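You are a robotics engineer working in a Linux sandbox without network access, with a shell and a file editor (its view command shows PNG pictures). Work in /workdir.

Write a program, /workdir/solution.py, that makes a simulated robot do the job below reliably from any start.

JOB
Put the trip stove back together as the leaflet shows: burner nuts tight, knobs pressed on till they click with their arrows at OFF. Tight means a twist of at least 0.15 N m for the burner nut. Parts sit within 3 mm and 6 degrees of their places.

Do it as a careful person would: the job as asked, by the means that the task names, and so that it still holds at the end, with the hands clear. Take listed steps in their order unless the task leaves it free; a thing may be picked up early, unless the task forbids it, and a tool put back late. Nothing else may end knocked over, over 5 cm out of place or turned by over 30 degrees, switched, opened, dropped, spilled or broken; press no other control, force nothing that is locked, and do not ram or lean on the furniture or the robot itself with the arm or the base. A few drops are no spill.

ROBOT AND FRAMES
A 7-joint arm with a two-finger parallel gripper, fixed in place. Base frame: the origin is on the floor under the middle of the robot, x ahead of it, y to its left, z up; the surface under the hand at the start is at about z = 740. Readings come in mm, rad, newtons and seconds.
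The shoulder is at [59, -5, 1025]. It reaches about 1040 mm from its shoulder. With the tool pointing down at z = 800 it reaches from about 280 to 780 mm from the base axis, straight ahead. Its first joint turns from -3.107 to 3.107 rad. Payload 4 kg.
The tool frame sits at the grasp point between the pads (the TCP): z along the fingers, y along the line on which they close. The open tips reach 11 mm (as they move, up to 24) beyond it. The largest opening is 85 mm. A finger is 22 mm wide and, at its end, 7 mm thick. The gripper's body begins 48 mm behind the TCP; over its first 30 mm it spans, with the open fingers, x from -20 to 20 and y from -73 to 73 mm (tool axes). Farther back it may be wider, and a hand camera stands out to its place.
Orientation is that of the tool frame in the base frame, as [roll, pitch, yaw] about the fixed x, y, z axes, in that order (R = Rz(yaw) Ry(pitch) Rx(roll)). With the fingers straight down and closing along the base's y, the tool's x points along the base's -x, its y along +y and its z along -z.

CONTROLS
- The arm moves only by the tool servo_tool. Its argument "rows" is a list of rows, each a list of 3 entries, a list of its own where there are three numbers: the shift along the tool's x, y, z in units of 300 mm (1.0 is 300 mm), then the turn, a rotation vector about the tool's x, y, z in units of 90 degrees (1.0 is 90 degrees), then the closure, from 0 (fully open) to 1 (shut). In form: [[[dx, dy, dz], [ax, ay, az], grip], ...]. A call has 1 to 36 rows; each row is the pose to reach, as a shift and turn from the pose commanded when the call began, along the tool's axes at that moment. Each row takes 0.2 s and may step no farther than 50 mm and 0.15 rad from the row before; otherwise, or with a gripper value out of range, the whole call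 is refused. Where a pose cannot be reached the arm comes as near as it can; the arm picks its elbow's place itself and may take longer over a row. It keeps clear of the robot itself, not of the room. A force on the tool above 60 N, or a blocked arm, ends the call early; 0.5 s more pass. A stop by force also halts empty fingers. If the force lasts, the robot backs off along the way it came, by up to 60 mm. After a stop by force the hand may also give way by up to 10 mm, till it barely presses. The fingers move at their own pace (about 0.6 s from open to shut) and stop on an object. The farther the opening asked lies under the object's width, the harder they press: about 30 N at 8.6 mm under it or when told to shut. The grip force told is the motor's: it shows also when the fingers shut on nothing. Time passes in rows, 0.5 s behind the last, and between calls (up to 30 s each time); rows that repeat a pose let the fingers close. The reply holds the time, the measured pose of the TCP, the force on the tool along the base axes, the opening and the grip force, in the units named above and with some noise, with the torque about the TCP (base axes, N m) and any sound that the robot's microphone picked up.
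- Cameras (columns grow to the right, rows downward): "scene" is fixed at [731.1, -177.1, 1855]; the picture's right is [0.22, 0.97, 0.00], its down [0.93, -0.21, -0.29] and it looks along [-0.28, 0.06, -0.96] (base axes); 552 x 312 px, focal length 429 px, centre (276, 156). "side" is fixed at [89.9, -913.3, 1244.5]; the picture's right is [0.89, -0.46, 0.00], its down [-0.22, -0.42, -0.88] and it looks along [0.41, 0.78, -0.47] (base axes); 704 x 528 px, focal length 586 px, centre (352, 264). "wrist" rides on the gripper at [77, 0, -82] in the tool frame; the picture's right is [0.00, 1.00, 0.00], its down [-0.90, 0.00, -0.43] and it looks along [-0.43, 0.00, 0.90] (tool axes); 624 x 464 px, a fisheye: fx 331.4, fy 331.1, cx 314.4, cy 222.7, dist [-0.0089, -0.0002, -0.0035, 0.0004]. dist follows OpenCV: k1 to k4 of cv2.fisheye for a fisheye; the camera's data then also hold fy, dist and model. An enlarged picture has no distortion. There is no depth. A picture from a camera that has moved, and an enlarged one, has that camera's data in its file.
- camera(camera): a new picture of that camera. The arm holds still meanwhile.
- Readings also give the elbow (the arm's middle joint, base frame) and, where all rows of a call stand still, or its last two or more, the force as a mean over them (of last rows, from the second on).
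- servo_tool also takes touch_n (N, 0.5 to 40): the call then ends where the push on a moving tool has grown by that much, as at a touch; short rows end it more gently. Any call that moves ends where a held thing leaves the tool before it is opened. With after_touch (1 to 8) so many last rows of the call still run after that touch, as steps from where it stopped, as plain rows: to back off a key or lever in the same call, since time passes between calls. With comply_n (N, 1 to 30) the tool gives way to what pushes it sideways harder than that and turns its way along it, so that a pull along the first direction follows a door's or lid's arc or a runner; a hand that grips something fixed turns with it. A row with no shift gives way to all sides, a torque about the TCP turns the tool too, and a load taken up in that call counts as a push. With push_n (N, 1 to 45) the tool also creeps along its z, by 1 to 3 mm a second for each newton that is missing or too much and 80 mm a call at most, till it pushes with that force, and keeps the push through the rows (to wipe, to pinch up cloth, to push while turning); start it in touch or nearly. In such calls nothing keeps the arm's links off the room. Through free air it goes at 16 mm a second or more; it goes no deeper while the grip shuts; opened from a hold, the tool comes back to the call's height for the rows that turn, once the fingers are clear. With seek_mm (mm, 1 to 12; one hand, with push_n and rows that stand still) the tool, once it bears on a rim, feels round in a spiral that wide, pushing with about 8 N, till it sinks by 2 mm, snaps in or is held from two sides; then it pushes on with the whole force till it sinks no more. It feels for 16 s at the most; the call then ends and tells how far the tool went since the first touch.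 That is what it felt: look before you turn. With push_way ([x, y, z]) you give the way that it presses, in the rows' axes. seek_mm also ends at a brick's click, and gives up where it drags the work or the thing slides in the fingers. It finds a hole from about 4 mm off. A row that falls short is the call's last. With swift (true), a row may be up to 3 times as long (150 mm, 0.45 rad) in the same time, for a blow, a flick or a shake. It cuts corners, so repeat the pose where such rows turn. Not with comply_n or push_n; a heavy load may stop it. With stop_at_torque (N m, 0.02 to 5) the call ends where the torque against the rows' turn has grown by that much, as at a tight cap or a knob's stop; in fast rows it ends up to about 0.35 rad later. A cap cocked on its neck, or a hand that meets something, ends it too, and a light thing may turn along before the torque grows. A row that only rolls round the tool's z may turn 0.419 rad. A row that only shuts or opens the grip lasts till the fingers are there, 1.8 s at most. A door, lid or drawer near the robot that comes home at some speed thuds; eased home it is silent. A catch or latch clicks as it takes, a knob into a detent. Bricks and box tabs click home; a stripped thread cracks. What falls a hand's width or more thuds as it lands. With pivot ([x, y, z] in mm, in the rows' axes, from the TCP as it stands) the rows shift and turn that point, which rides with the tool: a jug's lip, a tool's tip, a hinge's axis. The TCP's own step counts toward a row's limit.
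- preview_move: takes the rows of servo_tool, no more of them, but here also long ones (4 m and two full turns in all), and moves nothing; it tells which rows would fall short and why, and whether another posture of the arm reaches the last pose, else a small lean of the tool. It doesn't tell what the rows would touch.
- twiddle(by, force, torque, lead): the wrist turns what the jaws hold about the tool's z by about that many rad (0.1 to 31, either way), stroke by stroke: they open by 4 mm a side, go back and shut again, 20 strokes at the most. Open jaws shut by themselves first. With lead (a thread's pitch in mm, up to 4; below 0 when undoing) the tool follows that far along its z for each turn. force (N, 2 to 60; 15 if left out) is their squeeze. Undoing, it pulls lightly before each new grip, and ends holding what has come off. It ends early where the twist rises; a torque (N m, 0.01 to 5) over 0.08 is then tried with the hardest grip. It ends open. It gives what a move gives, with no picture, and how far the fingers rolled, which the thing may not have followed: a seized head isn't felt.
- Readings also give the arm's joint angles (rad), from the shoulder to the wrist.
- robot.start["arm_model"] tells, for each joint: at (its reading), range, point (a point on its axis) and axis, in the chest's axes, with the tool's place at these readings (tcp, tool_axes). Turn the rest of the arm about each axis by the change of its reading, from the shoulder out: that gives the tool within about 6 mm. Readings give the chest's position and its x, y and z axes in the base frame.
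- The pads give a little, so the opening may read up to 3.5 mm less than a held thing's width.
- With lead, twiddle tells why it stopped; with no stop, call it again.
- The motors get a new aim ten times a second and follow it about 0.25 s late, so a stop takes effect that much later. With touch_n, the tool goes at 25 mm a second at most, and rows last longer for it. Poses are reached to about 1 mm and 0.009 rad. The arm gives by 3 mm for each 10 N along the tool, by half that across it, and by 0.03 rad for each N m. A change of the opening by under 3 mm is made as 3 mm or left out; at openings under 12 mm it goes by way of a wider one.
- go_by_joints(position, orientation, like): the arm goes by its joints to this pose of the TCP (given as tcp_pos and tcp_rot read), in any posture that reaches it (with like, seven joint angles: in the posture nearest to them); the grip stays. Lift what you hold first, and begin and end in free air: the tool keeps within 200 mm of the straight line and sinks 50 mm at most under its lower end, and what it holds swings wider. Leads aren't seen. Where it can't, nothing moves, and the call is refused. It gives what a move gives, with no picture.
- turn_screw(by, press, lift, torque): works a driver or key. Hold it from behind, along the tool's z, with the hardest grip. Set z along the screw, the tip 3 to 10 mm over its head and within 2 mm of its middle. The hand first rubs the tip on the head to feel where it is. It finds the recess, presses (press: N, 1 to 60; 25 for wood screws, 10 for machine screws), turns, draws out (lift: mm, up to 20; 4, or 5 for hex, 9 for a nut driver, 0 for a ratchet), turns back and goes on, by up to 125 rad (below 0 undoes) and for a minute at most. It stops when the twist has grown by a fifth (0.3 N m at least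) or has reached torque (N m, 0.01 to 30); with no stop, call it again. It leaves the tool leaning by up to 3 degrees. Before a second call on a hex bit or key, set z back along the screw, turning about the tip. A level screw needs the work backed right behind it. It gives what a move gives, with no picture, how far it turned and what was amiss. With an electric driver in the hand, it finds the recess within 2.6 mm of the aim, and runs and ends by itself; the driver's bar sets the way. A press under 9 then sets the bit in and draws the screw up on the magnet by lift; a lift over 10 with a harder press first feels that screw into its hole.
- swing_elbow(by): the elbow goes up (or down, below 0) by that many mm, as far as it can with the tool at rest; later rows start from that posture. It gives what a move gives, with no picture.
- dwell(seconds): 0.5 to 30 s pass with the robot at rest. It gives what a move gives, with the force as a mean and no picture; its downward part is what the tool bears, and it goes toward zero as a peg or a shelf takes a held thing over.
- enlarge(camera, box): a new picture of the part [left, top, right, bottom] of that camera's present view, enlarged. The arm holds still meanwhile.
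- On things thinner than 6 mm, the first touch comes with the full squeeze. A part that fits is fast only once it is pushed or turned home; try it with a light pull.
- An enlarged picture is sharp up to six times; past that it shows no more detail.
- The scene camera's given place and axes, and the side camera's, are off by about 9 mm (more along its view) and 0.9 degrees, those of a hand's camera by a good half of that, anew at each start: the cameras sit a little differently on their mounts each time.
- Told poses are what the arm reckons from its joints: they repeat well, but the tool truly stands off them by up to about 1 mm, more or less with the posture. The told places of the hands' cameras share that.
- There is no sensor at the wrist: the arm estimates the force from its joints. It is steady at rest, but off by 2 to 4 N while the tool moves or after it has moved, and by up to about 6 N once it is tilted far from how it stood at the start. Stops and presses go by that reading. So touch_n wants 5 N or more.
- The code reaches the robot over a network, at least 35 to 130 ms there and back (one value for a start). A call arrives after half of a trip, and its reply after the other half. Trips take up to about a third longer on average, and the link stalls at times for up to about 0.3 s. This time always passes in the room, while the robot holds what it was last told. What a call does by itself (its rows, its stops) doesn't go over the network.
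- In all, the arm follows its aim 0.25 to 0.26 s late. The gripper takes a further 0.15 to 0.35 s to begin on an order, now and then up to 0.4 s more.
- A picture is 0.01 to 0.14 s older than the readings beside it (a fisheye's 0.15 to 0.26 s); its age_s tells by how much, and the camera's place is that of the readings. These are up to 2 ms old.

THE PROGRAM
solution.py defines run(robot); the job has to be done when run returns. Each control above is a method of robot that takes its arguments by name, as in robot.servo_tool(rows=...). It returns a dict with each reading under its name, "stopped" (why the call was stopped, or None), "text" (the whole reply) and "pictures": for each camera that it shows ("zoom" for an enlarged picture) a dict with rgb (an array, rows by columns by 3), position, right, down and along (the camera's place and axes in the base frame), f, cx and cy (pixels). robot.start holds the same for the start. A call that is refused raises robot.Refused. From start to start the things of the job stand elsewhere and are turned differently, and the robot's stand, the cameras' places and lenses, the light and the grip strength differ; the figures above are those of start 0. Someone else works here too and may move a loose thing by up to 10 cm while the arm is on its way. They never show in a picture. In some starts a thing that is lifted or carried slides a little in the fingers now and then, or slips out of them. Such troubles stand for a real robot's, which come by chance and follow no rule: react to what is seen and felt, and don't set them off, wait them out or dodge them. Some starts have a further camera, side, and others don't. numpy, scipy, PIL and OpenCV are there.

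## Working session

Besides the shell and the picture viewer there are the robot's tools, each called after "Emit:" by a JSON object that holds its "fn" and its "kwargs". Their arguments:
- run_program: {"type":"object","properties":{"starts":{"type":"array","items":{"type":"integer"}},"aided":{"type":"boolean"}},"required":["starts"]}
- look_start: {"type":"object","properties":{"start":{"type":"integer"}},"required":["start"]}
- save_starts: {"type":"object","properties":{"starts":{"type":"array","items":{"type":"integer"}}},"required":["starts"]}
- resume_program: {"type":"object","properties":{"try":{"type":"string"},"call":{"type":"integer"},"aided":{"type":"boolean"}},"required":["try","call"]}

Start 0 reads:
t: 0.0
tcp_pos: [489.4, -236.3, 1060.2]
tcp_rot: [3.14, 0.0, 3.141]
ft_force: [0.0, 0.0, 0.0]
moment: [0.0, 0.0, 0.0]
grip_width: 85.2
grip_force: 0.1
joint angles: [-0.145, 0.468, 0.609, 1.267, -0.264, 1.484, -2.417]
elbow: [250.1, -33.9, 1399.0]
chest position: [0.1, -0.1, 1024.9]
chest axes: [[1.0, 0.0, 0.0], [0.0, 1.0, 0.0], [0.0, 0.0, 1.0]]
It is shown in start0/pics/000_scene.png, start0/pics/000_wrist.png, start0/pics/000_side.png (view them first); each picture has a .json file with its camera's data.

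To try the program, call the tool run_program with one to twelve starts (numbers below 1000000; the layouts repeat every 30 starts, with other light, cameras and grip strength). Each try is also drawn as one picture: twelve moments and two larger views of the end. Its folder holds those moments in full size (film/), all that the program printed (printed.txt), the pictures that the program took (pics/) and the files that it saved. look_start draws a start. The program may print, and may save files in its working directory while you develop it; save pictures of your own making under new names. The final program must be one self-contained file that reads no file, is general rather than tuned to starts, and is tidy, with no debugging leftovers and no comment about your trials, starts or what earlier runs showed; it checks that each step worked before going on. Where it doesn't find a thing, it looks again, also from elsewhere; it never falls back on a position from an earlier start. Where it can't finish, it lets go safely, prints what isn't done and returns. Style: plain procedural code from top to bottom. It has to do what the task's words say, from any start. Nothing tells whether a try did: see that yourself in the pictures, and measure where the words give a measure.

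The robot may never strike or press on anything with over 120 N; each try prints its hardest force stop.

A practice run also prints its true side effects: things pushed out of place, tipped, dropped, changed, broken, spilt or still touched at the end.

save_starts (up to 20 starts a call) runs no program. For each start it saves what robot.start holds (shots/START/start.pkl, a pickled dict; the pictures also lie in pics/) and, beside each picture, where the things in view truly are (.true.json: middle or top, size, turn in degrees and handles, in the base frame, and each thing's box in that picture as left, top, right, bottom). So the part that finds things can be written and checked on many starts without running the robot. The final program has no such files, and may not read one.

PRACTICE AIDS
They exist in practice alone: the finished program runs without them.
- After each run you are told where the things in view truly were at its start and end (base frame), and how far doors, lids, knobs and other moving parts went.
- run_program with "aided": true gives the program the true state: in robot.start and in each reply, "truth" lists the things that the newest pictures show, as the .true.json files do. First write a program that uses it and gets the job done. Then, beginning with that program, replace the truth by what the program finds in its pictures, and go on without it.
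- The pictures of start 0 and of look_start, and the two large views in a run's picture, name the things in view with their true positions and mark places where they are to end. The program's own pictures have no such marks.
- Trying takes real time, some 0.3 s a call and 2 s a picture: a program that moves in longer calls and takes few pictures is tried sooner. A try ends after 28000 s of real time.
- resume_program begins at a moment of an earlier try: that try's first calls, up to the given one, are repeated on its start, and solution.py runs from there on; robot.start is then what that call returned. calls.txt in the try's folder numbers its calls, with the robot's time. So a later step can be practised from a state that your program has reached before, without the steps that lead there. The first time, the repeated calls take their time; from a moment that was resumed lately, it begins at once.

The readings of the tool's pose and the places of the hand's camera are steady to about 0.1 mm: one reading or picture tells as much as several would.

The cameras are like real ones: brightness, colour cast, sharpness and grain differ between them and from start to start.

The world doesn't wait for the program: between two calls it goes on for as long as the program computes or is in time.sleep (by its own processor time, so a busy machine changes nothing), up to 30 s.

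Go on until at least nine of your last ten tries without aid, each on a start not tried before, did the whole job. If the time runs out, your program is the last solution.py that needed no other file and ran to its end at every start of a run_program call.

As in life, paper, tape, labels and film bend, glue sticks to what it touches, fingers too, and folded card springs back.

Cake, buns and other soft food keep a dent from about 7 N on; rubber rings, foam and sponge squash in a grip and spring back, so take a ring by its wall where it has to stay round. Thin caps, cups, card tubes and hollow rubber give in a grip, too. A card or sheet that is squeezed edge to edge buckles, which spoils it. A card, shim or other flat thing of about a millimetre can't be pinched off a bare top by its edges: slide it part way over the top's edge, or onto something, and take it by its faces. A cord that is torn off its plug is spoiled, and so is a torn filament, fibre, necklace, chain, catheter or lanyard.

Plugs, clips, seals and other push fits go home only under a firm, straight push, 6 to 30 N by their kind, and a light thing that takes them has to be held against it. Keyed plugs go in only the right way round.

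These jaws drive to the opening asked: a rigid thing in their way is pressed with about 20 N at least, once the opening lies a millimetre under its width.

```bash
cd /workdir; ls -laR . | head -50; cat start0/pics/*.json; nproc; free -g; python3 -V; pip list 2>/dev/null
```

```text
.:
total 16
drwxr-xr-x  4 agent agent 4096 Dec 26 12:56 .
drwxr-xr-x 22 root  root  4096 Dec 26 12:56 ..
drwxr-xr-x  2 agent agent 4096 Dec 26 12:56 pics
drwxr-xr-x  3 agent agent 4096 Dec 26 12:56 start0

./pics:
total 8
drwxr-xr-x 2 agent agent 4096 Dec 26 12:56 .
drwxr-xr-x 4 agent agent 4096 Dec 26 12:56 ..

./start0:
total 12
drwxr-xr-x 3 agent agent 4096 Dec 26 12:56 .
drwxr-xr-x 4 agent agent 4096 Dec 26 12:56 ..
drwxr-xr-x 2 agent agent 4096 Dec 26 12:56 pics

./start0/pics:
total 1232
drwxr-xr-x 2 agent agent   4096 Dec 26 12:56 .
drwxr-xr-x 3 agent agent   4096 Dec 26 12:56 ..
-rw-r--r-- 1 agent agent    194 Jan  1  1970 000_scene.json
-rw-r--r-- 1 agent agent 284038 Jan  1  1970 000_scene.png
-rw-r--r-- 1 agent agent    196 Jan  1  1970 000_side.json
-rw-r--r-- 1 agent agent 585264 Jan  1  1970 000_side.png
-rw-r--r-- 1 agent agent    273 Jan  1  1970 000_wrist.json
-rw-r--r-- 1 agent agent 366459 Jan  1  1970 000_wrist.png
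{"position": [731.1, -177.1, 1855.0], "right": [0.2234, 0.9747, 0.0], "down": [0.9337, -0.214, -0.287], "along": [-0.2798, 0.0641, -0.9579], "f": 428.6, "cx": 276.0, "cy": 156.0, "age_s": 0.064}{"position": [89.9, -913.3, 1244.5], "right": [0.8871, -0.4617, 0.0], "down": [-0.2163, -0.4156, -0.8835], "along": [0.4079, 0.7837, -0.4685], "f": 585.9, "cx": 352.0, "cy": 264.0, "age_s": 0.103}{"position": [412.7, -236.5, 1141.0], "right": [-0.0002, 1.0, 0.0008], "down": [0.9021, -0.0001, 0.4314], "along": [0.4314, 0.0009, -0.9021], "f": 331.4, "cx": 314.4, "cy": 222.7, "fy": 331.1, "dist": [-0.0089, -0.0002, -0.0035, 0.0004], "model": "fisheye", "age_s": 0.225}2
               total        used        free      shared  buff/cache   available
Mem:               3           0           3           0           0           3
Swap:              0           0           0
Python 3.13.15
```

View /workdir/start0/pics/000_scene.png

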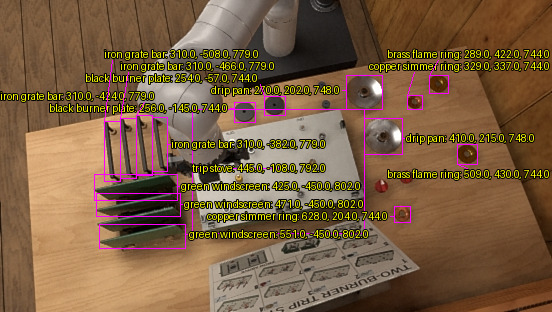

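View /workdir/start0/pics/000_wrist.png

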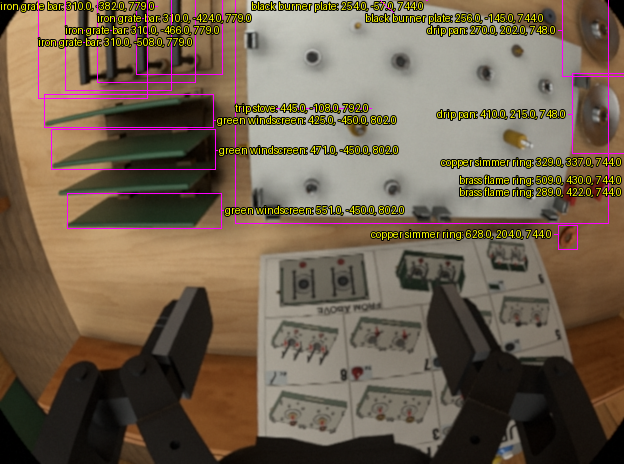

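View /workdir/start0/pics/000_side.png

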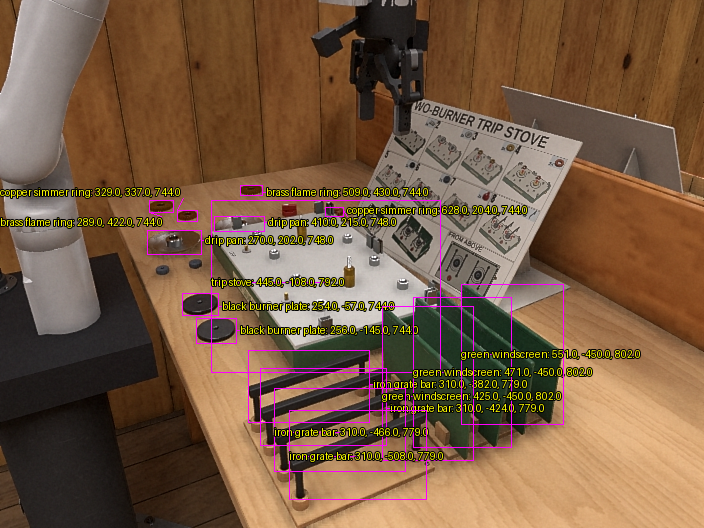

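Emit:
{"fn": "save_starts", "kwargs": {"starts": [0,1,2,3,4,5,6,7,8,9,10,11,12,13,14,15,16,17,18,19]}}

```text
shots/0: start.pkl, pics/000_scene.true.json, pics/000_wrist.true.json, pics/000_side.true.json
shots/1: start.pkl, pics/000_scene.true.json, pics/000_wrist.true.json, pics/000_side.true.json
shots/2: start.pkl, pics/000_scene.true.json, pics/000_wrist.true.json, pics/000_side.true.json
shots/3: start.pkl, pics/000_scene.true.json, pics/000_wrist.true.json, pics/000_side.true.json
shots/4: start.pkl, pics/000_scene.true.json, pics/000_wrist.true.json, pics/000_side.true.json
shots/5: start.pkl, pics/000_scene.true.json, pics/000_wrist.true.json, pics/000_side.true.json
shots/6: start.pkl, pics/000_scene.true.json, pics/000_wrist.true.json, pics/000_side.true.json
shots/7: start.pkl, pics/000_scene.true.json, pics/000_wrist.true.json, pics/000_side.true.json
shots/8: start.pkl, pics/000_scene.true.json, pics/000_wrist.true.json, pics/000_side.true.json
shots/9: start.pkl, pics/000_scene.true.json, pics/000_wrist.true.json, pics/000_side.true.json
shots/10: start.pkl, pics/000_scene.true.json, pics/000_wrist.true.json, pics/000_side.true.json
shots/11: start.pkl, pics/000_scene.true.json, pics/000_wrist.true.json, pics/000_side.true.json
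shots/12: start.pkl, pics/000_scene.true.json, pics/000_wrist.true.json, pics/000_side.true.json
shots/13: start.pkl, pics/000_scene.true.json, pics/000_wrist.true.json, pics/000_side.true.json
shots/14: start.pkl, pics/000_scene.true.json, pics/000_wrist.true.json, pics/000_side.true.json
shots/15: start.pkl, pics/000_scene.true.json, pics/000_wrist.true.json, pics/000_side.true.json
shots/16: start.pkl, pics/000_scene.true.json, pics/000_wrist.true.json, pics/000_side.true.json
shots/17: start.pkl, pics/000_scene.true.json, pics/000_wrist.true.json, pics/000_side.true.json
shots/18: start.pkl, pics/000_scene.true.json, pics/000_wrist.true.json, pics/000_side.true.json
shots/19: start.pkl, pics/000_scene.true.json, pics/000_wrist.true.json, pics/000_side.true.json
```

```bash
cd /workdir; ls -R shots | head -40; cat shots/0/pics/*scene.true.json
```

```text
shots:
0
1
10
11
12
13
14
15
16
17
18
19
2
3
4
5
6
7
8
9

shots/0:
pics
start.pkl

shots/0/pics:
000_scene.json
000_scene.png
000_scene.true.json
000_side.json
000_side.png
000_side.true.json
000_wrist.json
000_wrist.png
000_wrist.true.json

shots/1:
pics
start.pkl
{"time_s": 0.0, "things": [{"name": "trip stove", "centre": [445.0, -108.0, 792.0], "size": [436.0, 250.0, 104.0], "yaw": -91.0, "tilt": 0, "foot_top_z": [740.0, 844.0], "box": [192, 109, 364, 233]}, {"name": "drip pan", "centre": [270.0, 202.0, 748.0], "size": [104.0, 104.0, 16.0], "yaw": -94.0, "tilt": 0, "foot_top_z": [740.0, 756.0], "box": [346, 75, 382, 109]}, {"name": "brass flame ring", "centre": [509.0, 430.0, 744.0], "size": [54.0, 54.0, 8.0], "yaw": -61.0, "tilt": 0, "foot_top_z": [740.0, 748.0], "box": [457, 144, 477, 164]}, {"name": "copper simmer ring", "centre": [329.0, 337.0, 744.0], "size": [42.0, 42.0, 8.0], "yaw": 71.0, "tilt": 0, "foot_top_z":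 [740.0, 748.0], "box": [407, 95, 422, 109]}, {"name": "copper simmer ring", "centre": [628.0, 204.0, 744.0], "size": [42.0, 42.0, 8.0], "yaw": -11.0, "tilt": 0, "foot_top_z": [740.0, 748.0], "box": [394, 206, 410, 222]}, {"name": "black burner plate", "centre": [254.0, -57.0, 744.0], "size": [58.0, 57.0, 8.0], "yaw": -88.0, "tilt": 0, "foot_top_z": [740.0, 748.0], "box": [264, 96, 285, 115]}, {"name": "brass flame ring", "centre": [289.0, 422.0, 744.0], "size": [54.0, 54.0, 8.0], "yaw": -12.0, "tilt": 0, "foot_top_z": [740.0, 748.0], "box": [429, 75, 448, 93]}, {"name": "black burner plate", "centre": [256.0, -145.0, 744.0], "size": [58.0, 57.0, 8.0], "yaw": 19.0, "tilt": 0, "foot_top_z": [740.0, 748.0], "box": [234, 102, 255, 122]}, {"name": "drip pan", "centre": [410.0, 215.0, 748.0], "size": [104.0, 104.0, 16.0], "yaw": -163.0, "tilt": 0, "foot_top_z": [740.0, 756.0], "box": [364, 118, 402, 154]}, {"name": "iron grate bar", "centre": [310.0, -382.0, 779.0], "size": [10.0, 156.0, 63.0], "yaw": -90.0, "tilt": 0, "foot_top_z": [748.0, 811.0], "box": [152, 117, 167, 171]}, {"name": "iron grate bar", "centre": [310.0, -424.0, 779.0], "size": [10.0, 156.0, 63.0], "yaw": -90.0, "tilt": 0, "foot_top_z": [748.0, 811.0], "box": [136, 115, 152, 175]}, {"name": "green windscreen", "centre": [471.0, -450.0, 802.0], "size": [180.0, 6.0, 108.0], "yaw": -90.0, "tilt": 2, "foot_top_z": [748.0, 856.0], "box": [96, 193, 180, 216]}, {"name": "green windscreen", "centre": [425.0, -450.0, 802.0], "size": [180.0, 6.0, 108.0], "yaw": -90.0, "tilt": 2, "foot_top_z": [748.0, 856.0], "box": [94, 174, 177, 200]}, {"name": "iron grate bar", "centre": [310.0, -466.0, 779.0], "size": [10.0, 156.0, 63.0], "yaw": -90.0, "tilt": 0, "foot_top_z": [748.0, 811.0], "box": [120, 118, 136, 178]}, {"name":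 "iron grate bar", "centre": [310.0, -508.0, 779.0], "size": [10.0, 156.0, 63.0], "yaw": -90.0, "tilt": 0, "foot_top_z": [748.0, 811.0], "box": [104, 121, 120, 181]}, {"name": "green windscreen", "centre": [551.0, -450.0, 802.0], "size": [180.0, 6.0, 108.0], "yaw": -90.0, "tilt": 2, "foot_top_z": [748.0, 856.0], "box": [99, 224, 185, 248]}]}
```

```bash
cd /workdir; cat > showtrue.py <<'E'
import json,sys,glob
for s in sys.argv[1:]:
    print('==',s)
    seen={}
    for f in sorted(glob.glob(f'shots/{s}/pics/*.true.json')):
        d=json.load(open(f))
        for t in d['things']:
            seen[(t['name'],tuple(t['centre']))]=t
        if set(d.keys())-{'time_s','things'}: print(d.keys())
    for k,t in sorted(seen.items()):
        print({a:b for a,b in t.items() if a!='box'})
E
python3 showtrue.py 0 1 2; python3 - <<'E'
import pickle
d=pickle.load(open('/workdir/shots/0/start.pkl','rb'))
for k,v in d.items():
    if k=='pictures':
        for c,p in v.items(): print(c,{a:(b if a!='rgb' else b.shape) for a,b in p.items()})
    else: print(k,v)
import numpy,scipy,cv2,PIL
print(numpy.__version__,scipy.__version__,cv2.__version__,PIL.__version__)
E
```

```text
== 0
{'name': 'black burner plate', 'centre': [254.0, -57.0, 744.0], 'size': [58.0, 57.0, 8.0], 'yaw': -88.0, 'tilt': 0, 'foot_top_z': [740.0, 748.0]}
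{'name': 'black burner plate', 'centre': [256.0, -145.0, 744.0], 'size': [58.0, 57.0, 8.0], 'yaw': 19.0, 'tilt': 0, 'foot_top_z': [740.0, 748.0]}
{'name': 'brass flame ring', 'centre': [289.0, 422.0, 744.0], 'size': [54.0, 54.0, 8.0], 'yaw': -12.0, 'tilt': 0, 'foot_top_z': [740.0, 748.0]}
{'name': 'brass flame ring', 'centre': [509.0, 430.0, 744.0], 'size': [54.0, 54.0, 8.0], 'yaw': -61.0, 'tilt': 0, 'foot_top_z': [740.0, 748.0]}
{'name': 'copper simmer ring', 'centre': [329.0, 337.0, 744.0], 'size': [42.0, 42.0, 8.0], 'yaw': 71.0, 'tilt': 0, 'foot_top_z': [740.0, 748.0]}
{'name': 'copper simmer ring', 'centre': [628.0, 204.0, 744.0], 'size': [42.0, 42.0, 8.0], 'yaw': -11.0, 'tilt': 0, 'foot_top_z': [740.0, 748.0]}
{'name': 'drip pan', 'centre': [270.0, 202.0, 748.0], 'size': [104.0, 104.0, 16.0], 'yaw': -94.0, 'tilt': 0, 'foot_top_z': [740.0, 756.0]}
{'name': 'drip pan', 'centre': [410.0, 215.0, 748.0], 'size': [104.0, 104.0, 16.0], 'yaw': -163.0, 'tilt': 0, 'foot_top_z': [740.0, 756.0]}
{'name': 'green windscreen', 'centre': [425.0, -450.0, 802.0], 'size': [180.0, 6.0, 108.0], 'yaw': -90.0, 'tilt': 2, 'foot_top_z': [748.0, 856.0]}
{'name': 'green windscreen', 'centre': [471.0, -450.0, 802.0], 'size': [180.0, 6.0, 108.0], 'yaw': -90.0, 'tilt': 2, 'foot_top_z': [748.0, 856.0]}
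{'name': 'green windscreen', 'centre': [551.0, -450.0, 802.0], 'size': [180.0, 6.0, 108.0], 'yaw': -90.0, 'tilt': 2, 'foot_top_z': [748.0, 856.0]}
{'name': 'iron grate bar', 'centre': [310.0, -508.0, 779.0], 'size': [10.0, 156.0, 63.0], 'yaw': -90.0, 'tilt': 0, 'foot_top_z': [748.0, 811.0]}
{'name': 'iron grate bar', 'centre': [310.0, -466.0, 779.0], 'size': [10.0, 156.0, 63.0], 'yaw': -90.0, 'tilt': 0, 'foot_top_z': [748.0, 811.0]}
{'name': 'iron grate bar', 'centre': [310.0, -424.0, 779.0], 'size': [10.0, 156.0, 63.0], 'yaw': -90.0, 'tilt': 0, 'foot_top_z': [748.0, 811.0]}
{'name': 'iron grate bar', 'centre': [310.0, -382.0, 779.0], 'size': [10.0, 156.0, 63.0], 'yaw': -90.0, 'tilt': 0, 'foot_top_z': [748.0, 811.0]}
{'name': 'trip stove', 'centre': [445.0, -108.0, 792.0], 'size': [436.0, 250.0, 104.0], 'yaw': -91.0, 'tilt': 0, 'foot_top_z': [740.0, 844.0]}
== 1
{'name': 'black burner plate', 'centre': [280.0, -23.0, 744.0], 'size': [58.0, 57.0, 8.0], 'yaw': 61.0, 'tilt': 0, 'foot_top_z': [740.0, 748.0]}
{'name': 'black burner plate', 'centre': [287.0, -155.0, 744.0], 'size': [58.0, 57.0, 8.0], 'yaw': -139.0, 'tilt': 0, 'foot_top_z': [740.0, 748.0]}
{'name': 'brass flame ring', 'centre': [311.0, 435.0, 744.0], 'size': [54.0, 54.0, 8.0], 'yaw': 24.0, 'tilt': 0, 'foot_top_z': [740.0, 748.0]}
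{'name': 'brass flame ring', 'centre': [683.0, 276.0, 744.0], 'size': [54.0, 54.0, 8.0], 'yaw': 133.0, 'tilt': 0, 'foot_top_z': [740.0, 748.0]}
{'name': 'copper simmer ring', 'centre': [386.0, 434.0, 744.0], 'size': [42.0, 42.0, 8.0], 'yaw': 91.0, 'tilt': 0, 'foot_top_z': [740.0, 748.0]}
{'name': 'copper simmer ring', 'centre': [492.0, 436.0, 744.0], 'size': [42.0, 42.0, 8.0], 'yaw': 48.0, 'tilt': 0, 'foot_top_z': [740.0, 748.0]}
{'name': 'drip pan', 'centre': [327.0, 287.0, 748.0], 'size': [104.0, 104.0, 16.0], 'yaw': -95.0, 'tilt': 0, 'foot_top_z': [740.0, 756.0]}
{'name': 'drip pan', 'centre': [468.0, 319.0, 748.0], 'size': [104.0, 104.0, 16.0], 'yaw': -87.0, 'tilt': 0, 'foot_top_z': [740.0, 756.0]}
{'name': 'green windscreen', 'centre': [475.0, -350.0, 802.0], 'size': [180.0, 6.0, 108.0], 'yaw': -90.0, 'tilt': 2, 'foot_top_z': [748.0, 856.0]}
{'name': 'green windscreen', 'centre': [521.0, -350.0, 802.0], 'size': [180.0, 6.0, 108.0], 'yaw': -90.0, 'tilt': 2, 'foot_top_z': [748.0, 856.0]}
{'name': 'green windscreen', 'centre': [601.0, -350.0, 802.0], 'size': [180.0, 6.0, 108.0], 'yaw': -90.0, 'tilt': 2, 'foot_top_z': [748.0, 856.0]}
{'name': 'iron grate bar', 'centre': [360.0, -408.0, 779.0], 'size': [10.0, 156.0, 63.0], 'yaw': -90.0, 'tilt': 0, 'foot_top_z': [748.0, 811.0]}
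{'name': 'iron grate bar', 'centre': [360.0, -366.0, 779.0], 'size': [10.0, 156.0, 63.0], 'yaw': -90.0, 'tilt': 0, 'foot_top_z': [748.0, 811.0]}
{'name': 'iron grate bar', 'centre': [360.0, -324.0, 779.0], 'size': [10.0, 156.0, 63.0], 'yaw': -90.0, 'tilt': 0, 'foot_top_z': [748.0, 811.0]}
{'name': 'iron grate bar', 'centre': [360.0, -282.0, 779.0], 'size': [10.0, 156.0, 63.0], 'yaw': -90.0, 'tilt': 0, 'foot_top_z': [748.0, 811.0]}
{'name': 'trip stove', 'centre': [502.0, -15.0, 792.0], 'size': [436.0, 250.0, 104.0], 'yaw': -93.0, 'tilt': 0, 'foot_top_z': [740.0, 844.0]}
== 2
{'name': 'black burner plate', 'centre': [298.0, 202.0, 744.0], 'size': [58.0, 57.0, 8.0], 'yaw': 28.0, 'tilt': 0, 'foot_top_z': [740.0, 748.0]}
{'name': 'black burner plate', 'centre': [438.0, 76.0, 744.0], 'size': [58.0, 57.0, 8.0], 'yaw': 138.0, 'tilt': 0, 'foot_top_z': [740.0, 748.0]}
{'name': 'brass flame ring', 'centre': [28.0, 681.0, 744.0], 'size': [54.0, 54.0, 8.0], 'yaw': 0.0, 'tilt': 0, 'foot_top_z': [740.0, 748.0]}
{'name': 'brass flame ring', 'centre': [48.0, 571.0, 744.0], 'size': [54.0, 54.0, 8.0], 'yaw': -107.0, 'tilt': 0, 'foot_top_z': [740.0, 748.0]}
{'name': 'copper simmer ring', 'centre': [154.0, 761.0, 744.0], 'size': [42.0, 42.0, 8.0], 'yaw': 148.0, 'tilt': 0, 'foot_top_z': [740.0, 748.0]}
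{'name': 'copper simmer ring', 'centre': [432.0, 722.0, 744.0], 'size': [42.0, 42.0, 8.0], 'yaw': 157.0, 'tilt': 0, 'foot_top_z': [740.0, 748.0]}
{'name': 'drip pan', 'centre': [99.0, 458.0, 748.0], 'size': [104.0, 104.0, 16.0], 'yaw': -47.0, 'tilt': 0, 'foot_top_z': [740.0, 756.0]}
{'name': 'drip pan', 'centre': [200.0, 540.0, 748.0], 'size': [104.0, 104.0, 16.0], 'yaw': -37.0, 'tilt': 0, 'foot_top_z': [740.0, 756.0]}
{'name': 'green windscreen', 'centre': [654.0, 89.0, 802.0], 'size': [180.0, 6.0, 108.0], 'yaw': -45.0, 'tilt': 2, 'foot_top_z': [748.0, 856.0]}
{'name': 'green windscreen', 'centre': [687.0, 121.0, 802.0], 'size': [180.0, 6.0, 108.0], 'yaw': -45.0, 'tilt': 2, 'foot_top_z': [748.0, 856.0]}
{'name': 'green windscreen', 'centre': [743.0, 178.0, 802.0], 'size': [180.0, 6.0, 108.0], 'yaw': -45.0, 'tilt': 2, 'foot_top_z': [748.0, 856.0]}
{'name': 'iron grate bar', 'centre': [525.0, 55.0, 779.0], 'size': [10.0, 156.0, 63.0], 'yaw': -45.0, 'tilt': 0, 'foot_top_z': [748.0, 811.0]}
{'name': 'iron grate bar', 'centre': [554.0, 26.0, 779.0], 'size': [10.0, 156.0, 63.0], 'yaw': -45.0, 'tilt': 0, 'foot_top_z': [748.0, 811.0]}
{'name': 'iron grate bar', 'centre': [584.0, -4.0, 779.0], 'size': [10.0, 156.0, 63.0], 'yaw': -45.0, 'tilt': 0, 'foot_top_z': [748.0, 811.0]}
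{'name': 'iron grate bar', 'centre': [614.0, -34.0, 779.0], 'size': [10.0, 156.0, 63.0], 'yaw': -45.0, 'tilt': 0, 'foot_top_z': [748.0, 811.0]}
{'name': 'trip stove', 'centre': [444.0, 349.0, 792.0], 'size': [436.0, 250.0, 104.0], 'yaw': -44.0, 'tilt': 0, 'foot_top_z': [740.0, 844.0]}
stopped None
text t: 0.0
tcp_pos: [489.4, -236.3, 1060.2]
tcp_rot: [3.14, 0.0, 3.141]
ft_force: [0.0, 0.0, 0.0]
moment: [0.0, 0.0, 0.0]
grip_width: 85.2
grip_force: 0.1
joint angles: [-0.145, 0.468, 0.609, 1.267, -0.264, 1.484, -2.417]
elbow: [250.1, -33.9, 1399.0]
chest position: [0.1, -0.1, 1024.9]
chest axes: [[1.0, 0.0, 0.0], [0.0, 1.0, 0.0], [0.0, 0.0, 1.0]]
t 0.0
tcp_pos [489.4, -236.3, 1060.2]
tcp_rot [3.14, 0.0, 3.141]
ft_force [0.0, 0.0, 0.0]
moment [0.0, 0.0, 0.0]
grip_width 85.2
grip_force 0.1
joint angles [-0.145, 0.468, 0.609, 1.267, -0.264, 1.484, -2.417]
elbow [250.1, -33.9, 1399.0]
chest position [0.1, -0.1, 1024.9]
chest axes [[1.0, 0.0, 0.0], [0.0, 1.0, 0.0], [0.0, 0.0, 1.0]]
scene {'position': array([ 731.1, -177.1, 1855. ]), 'right': array([0.2234, 0.9747, 0.    ]), 'down': array([ 0.9337, -0.214 , -0.287 ]), 'along': array([-0.2798,  0.0641, -0.9579]), 'f': 428.6, 'cx': 276.0, 'cy': 156.0, 'age_s': 0.064, 'rgb': (312, 552, 3)}
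wrist {'position': array([ 412.7, -236.5, 1141. ]), 'right': array([-2.e-04,  1.e+00,  8.e-04]), 'down': array([ 9.021e-01, -1.000e-04,  4.314e-01]), 'along': array([ 4.314e-01,  9.000e-04, -9.021e-01]), 'f': 331.4, 'cx': 314.4, 'cy': 222.7, 'fy': 331.1, 'dist': array([-0.0089, -0.0002, -0.0035,  0.0004]), 'model': 'fisheye', 'age_s': 0.225, 'rgb': (464, 624, 3)}
side {'position': array([  89.9, -913.3, 1244.5]), 'right': array([ 0.8871, -0.4617,  0.    ]), 'down': array([-0.2163, -0.4156, -0.8835]), 'along': array([ 0.4079,  0.7837, -0.4685]), 'f': 585.9, 'cx': 352.0, 'cy': 264.0, 'age_s': 0.103, 'rgb': (528, 704, 3)}
arm_model {'at': [-0.14416, 0.46862, 0.60877, 1.26693, -0.26337, 1.4844, -2.4178], 'range': [[-3.05433, 3.05433], [-2.19911, 2.19911], [-3.05433, 3.05433], [0.03491, 2.53073], [-3.05433, 3.05433], [-2.04204, 2.04204], [-3.05433, 3.05433]], 'point': [[60.0, 0.0, -128.4], [59.2, -5.3, 0.0], [152.3, -25.3, 187.7], [250.3, -34.2, 373.8], [409.9, -167.0, 354.1], [489.1, -236.8, 344.9], [489.3, -236.5, 177.5]], 'axis': [[0.0, 0.0, 1.0], [0.1437, 0.9896, 0.0], [-0.4469, 0.0649, -0.8922], [0.6228, 0.7385, -0.2583], [-0.7464, 0.6598, 0.0865], [0.6624, 0.7492, 0.0011], [-0.0006, -0.0009, 1.0]], 'slides': [False, False, False, False, False, False, False], 'tcp': [489.4, -236.4, 35.4], 'tool_axes': [[-1.0, 0.0002, -0.0006], [0.0002, 1.0, 0.0009], [0.0006, 0.0009, -1.0]]}
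2.3.5 1.16.1 4.12.0 12.3.0
```

```bash
cd /workdir; mkdir -p v; python3 - <<'E'
from PIL import Image
W=Image.new('RGB',(552*3,312*4))
for i in range(12):
    W.paste(Image.open(f'shots/{i}/pics/000_scene.png'),((i%3)*552,(i//3)*312))
W.save('v/scenes.png')
E
```

```text
(no output)
```

View /workdir/v/scenes.png

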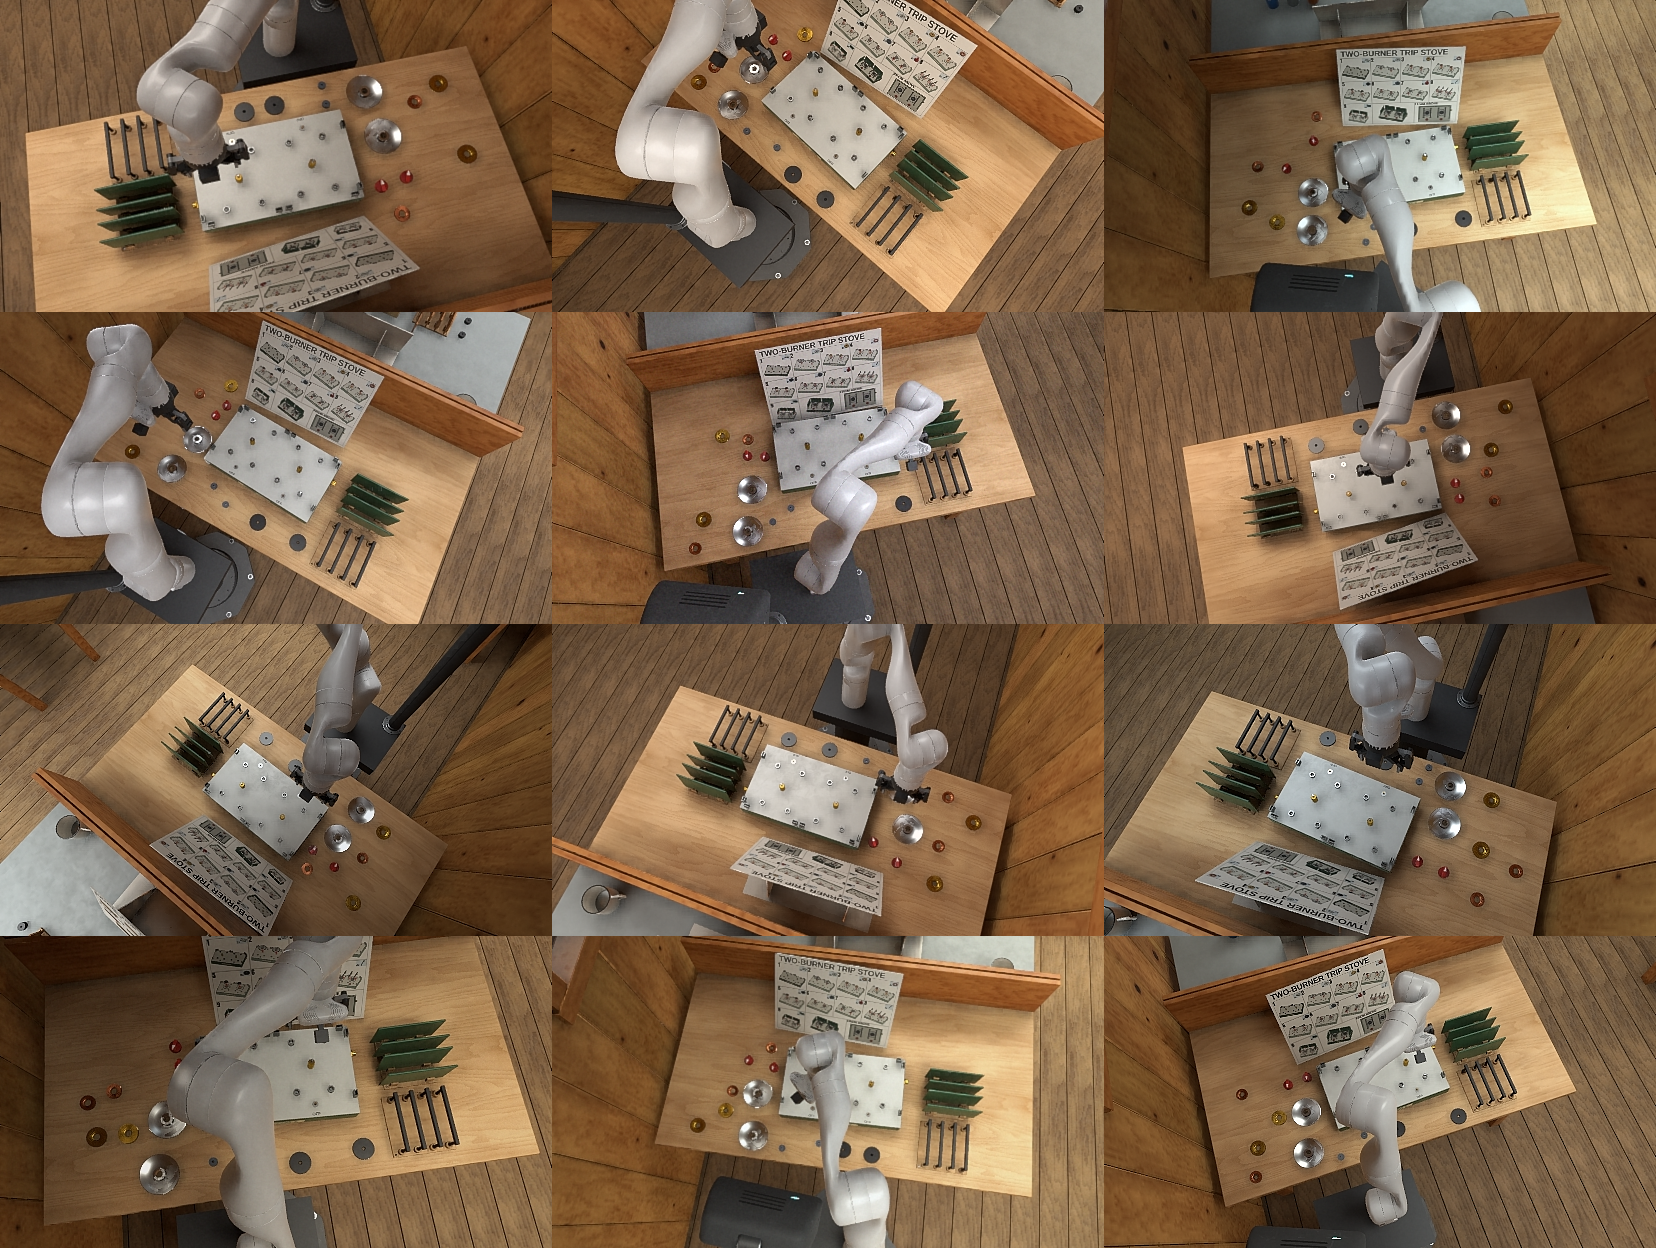

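Emit:
{"fn": "save_starts", "kwargs": {"starts": [20,21,22,23,24,25,26,27,28,29]}}

```text
shots/20: start.pkl, pics/000_scene.true.json, pics/000_wrist.true.json, pics/000_side.true.json
shots/21: start.pkl, pics/000_scene.true.json, pics/000_wrist.true.json, pics/000_side.true.json
shots/22: start.pkl, pics/000_scene.true.json, pics/000_wrist.true.json, pics/000_side.true.json
shots/23: start.pkl, pics/000_scene.true.json, pics/000_wrist.true.json, pics/000_side.true.json
shots/24: start.pkl, pics/000_scene.true.json, pics/000_wrist.true.json, pics/000_side.true.json
shots/25: start.pkl, pics/000_scene.true.json, pics/000_wrist.true.json, pics/000_side.true.json
shots/26: start.pkl, pics/000_scene.true.json, pics/000_wrist.true.json, pics/000_side.true.json
shots/27: start.pkl, pics/000_scene.true.json, pics/000_wrist.true.json, pics/000_side.true.json
shots/28: start.pkl, pics/000_scene.true.json, pics/000_wrist.true.json, pics/000_side.true.json
shots/29: start.pkl, pics/000_scene.true.json, pics/000_wrist.true.json, pics/000_side.true.json
```

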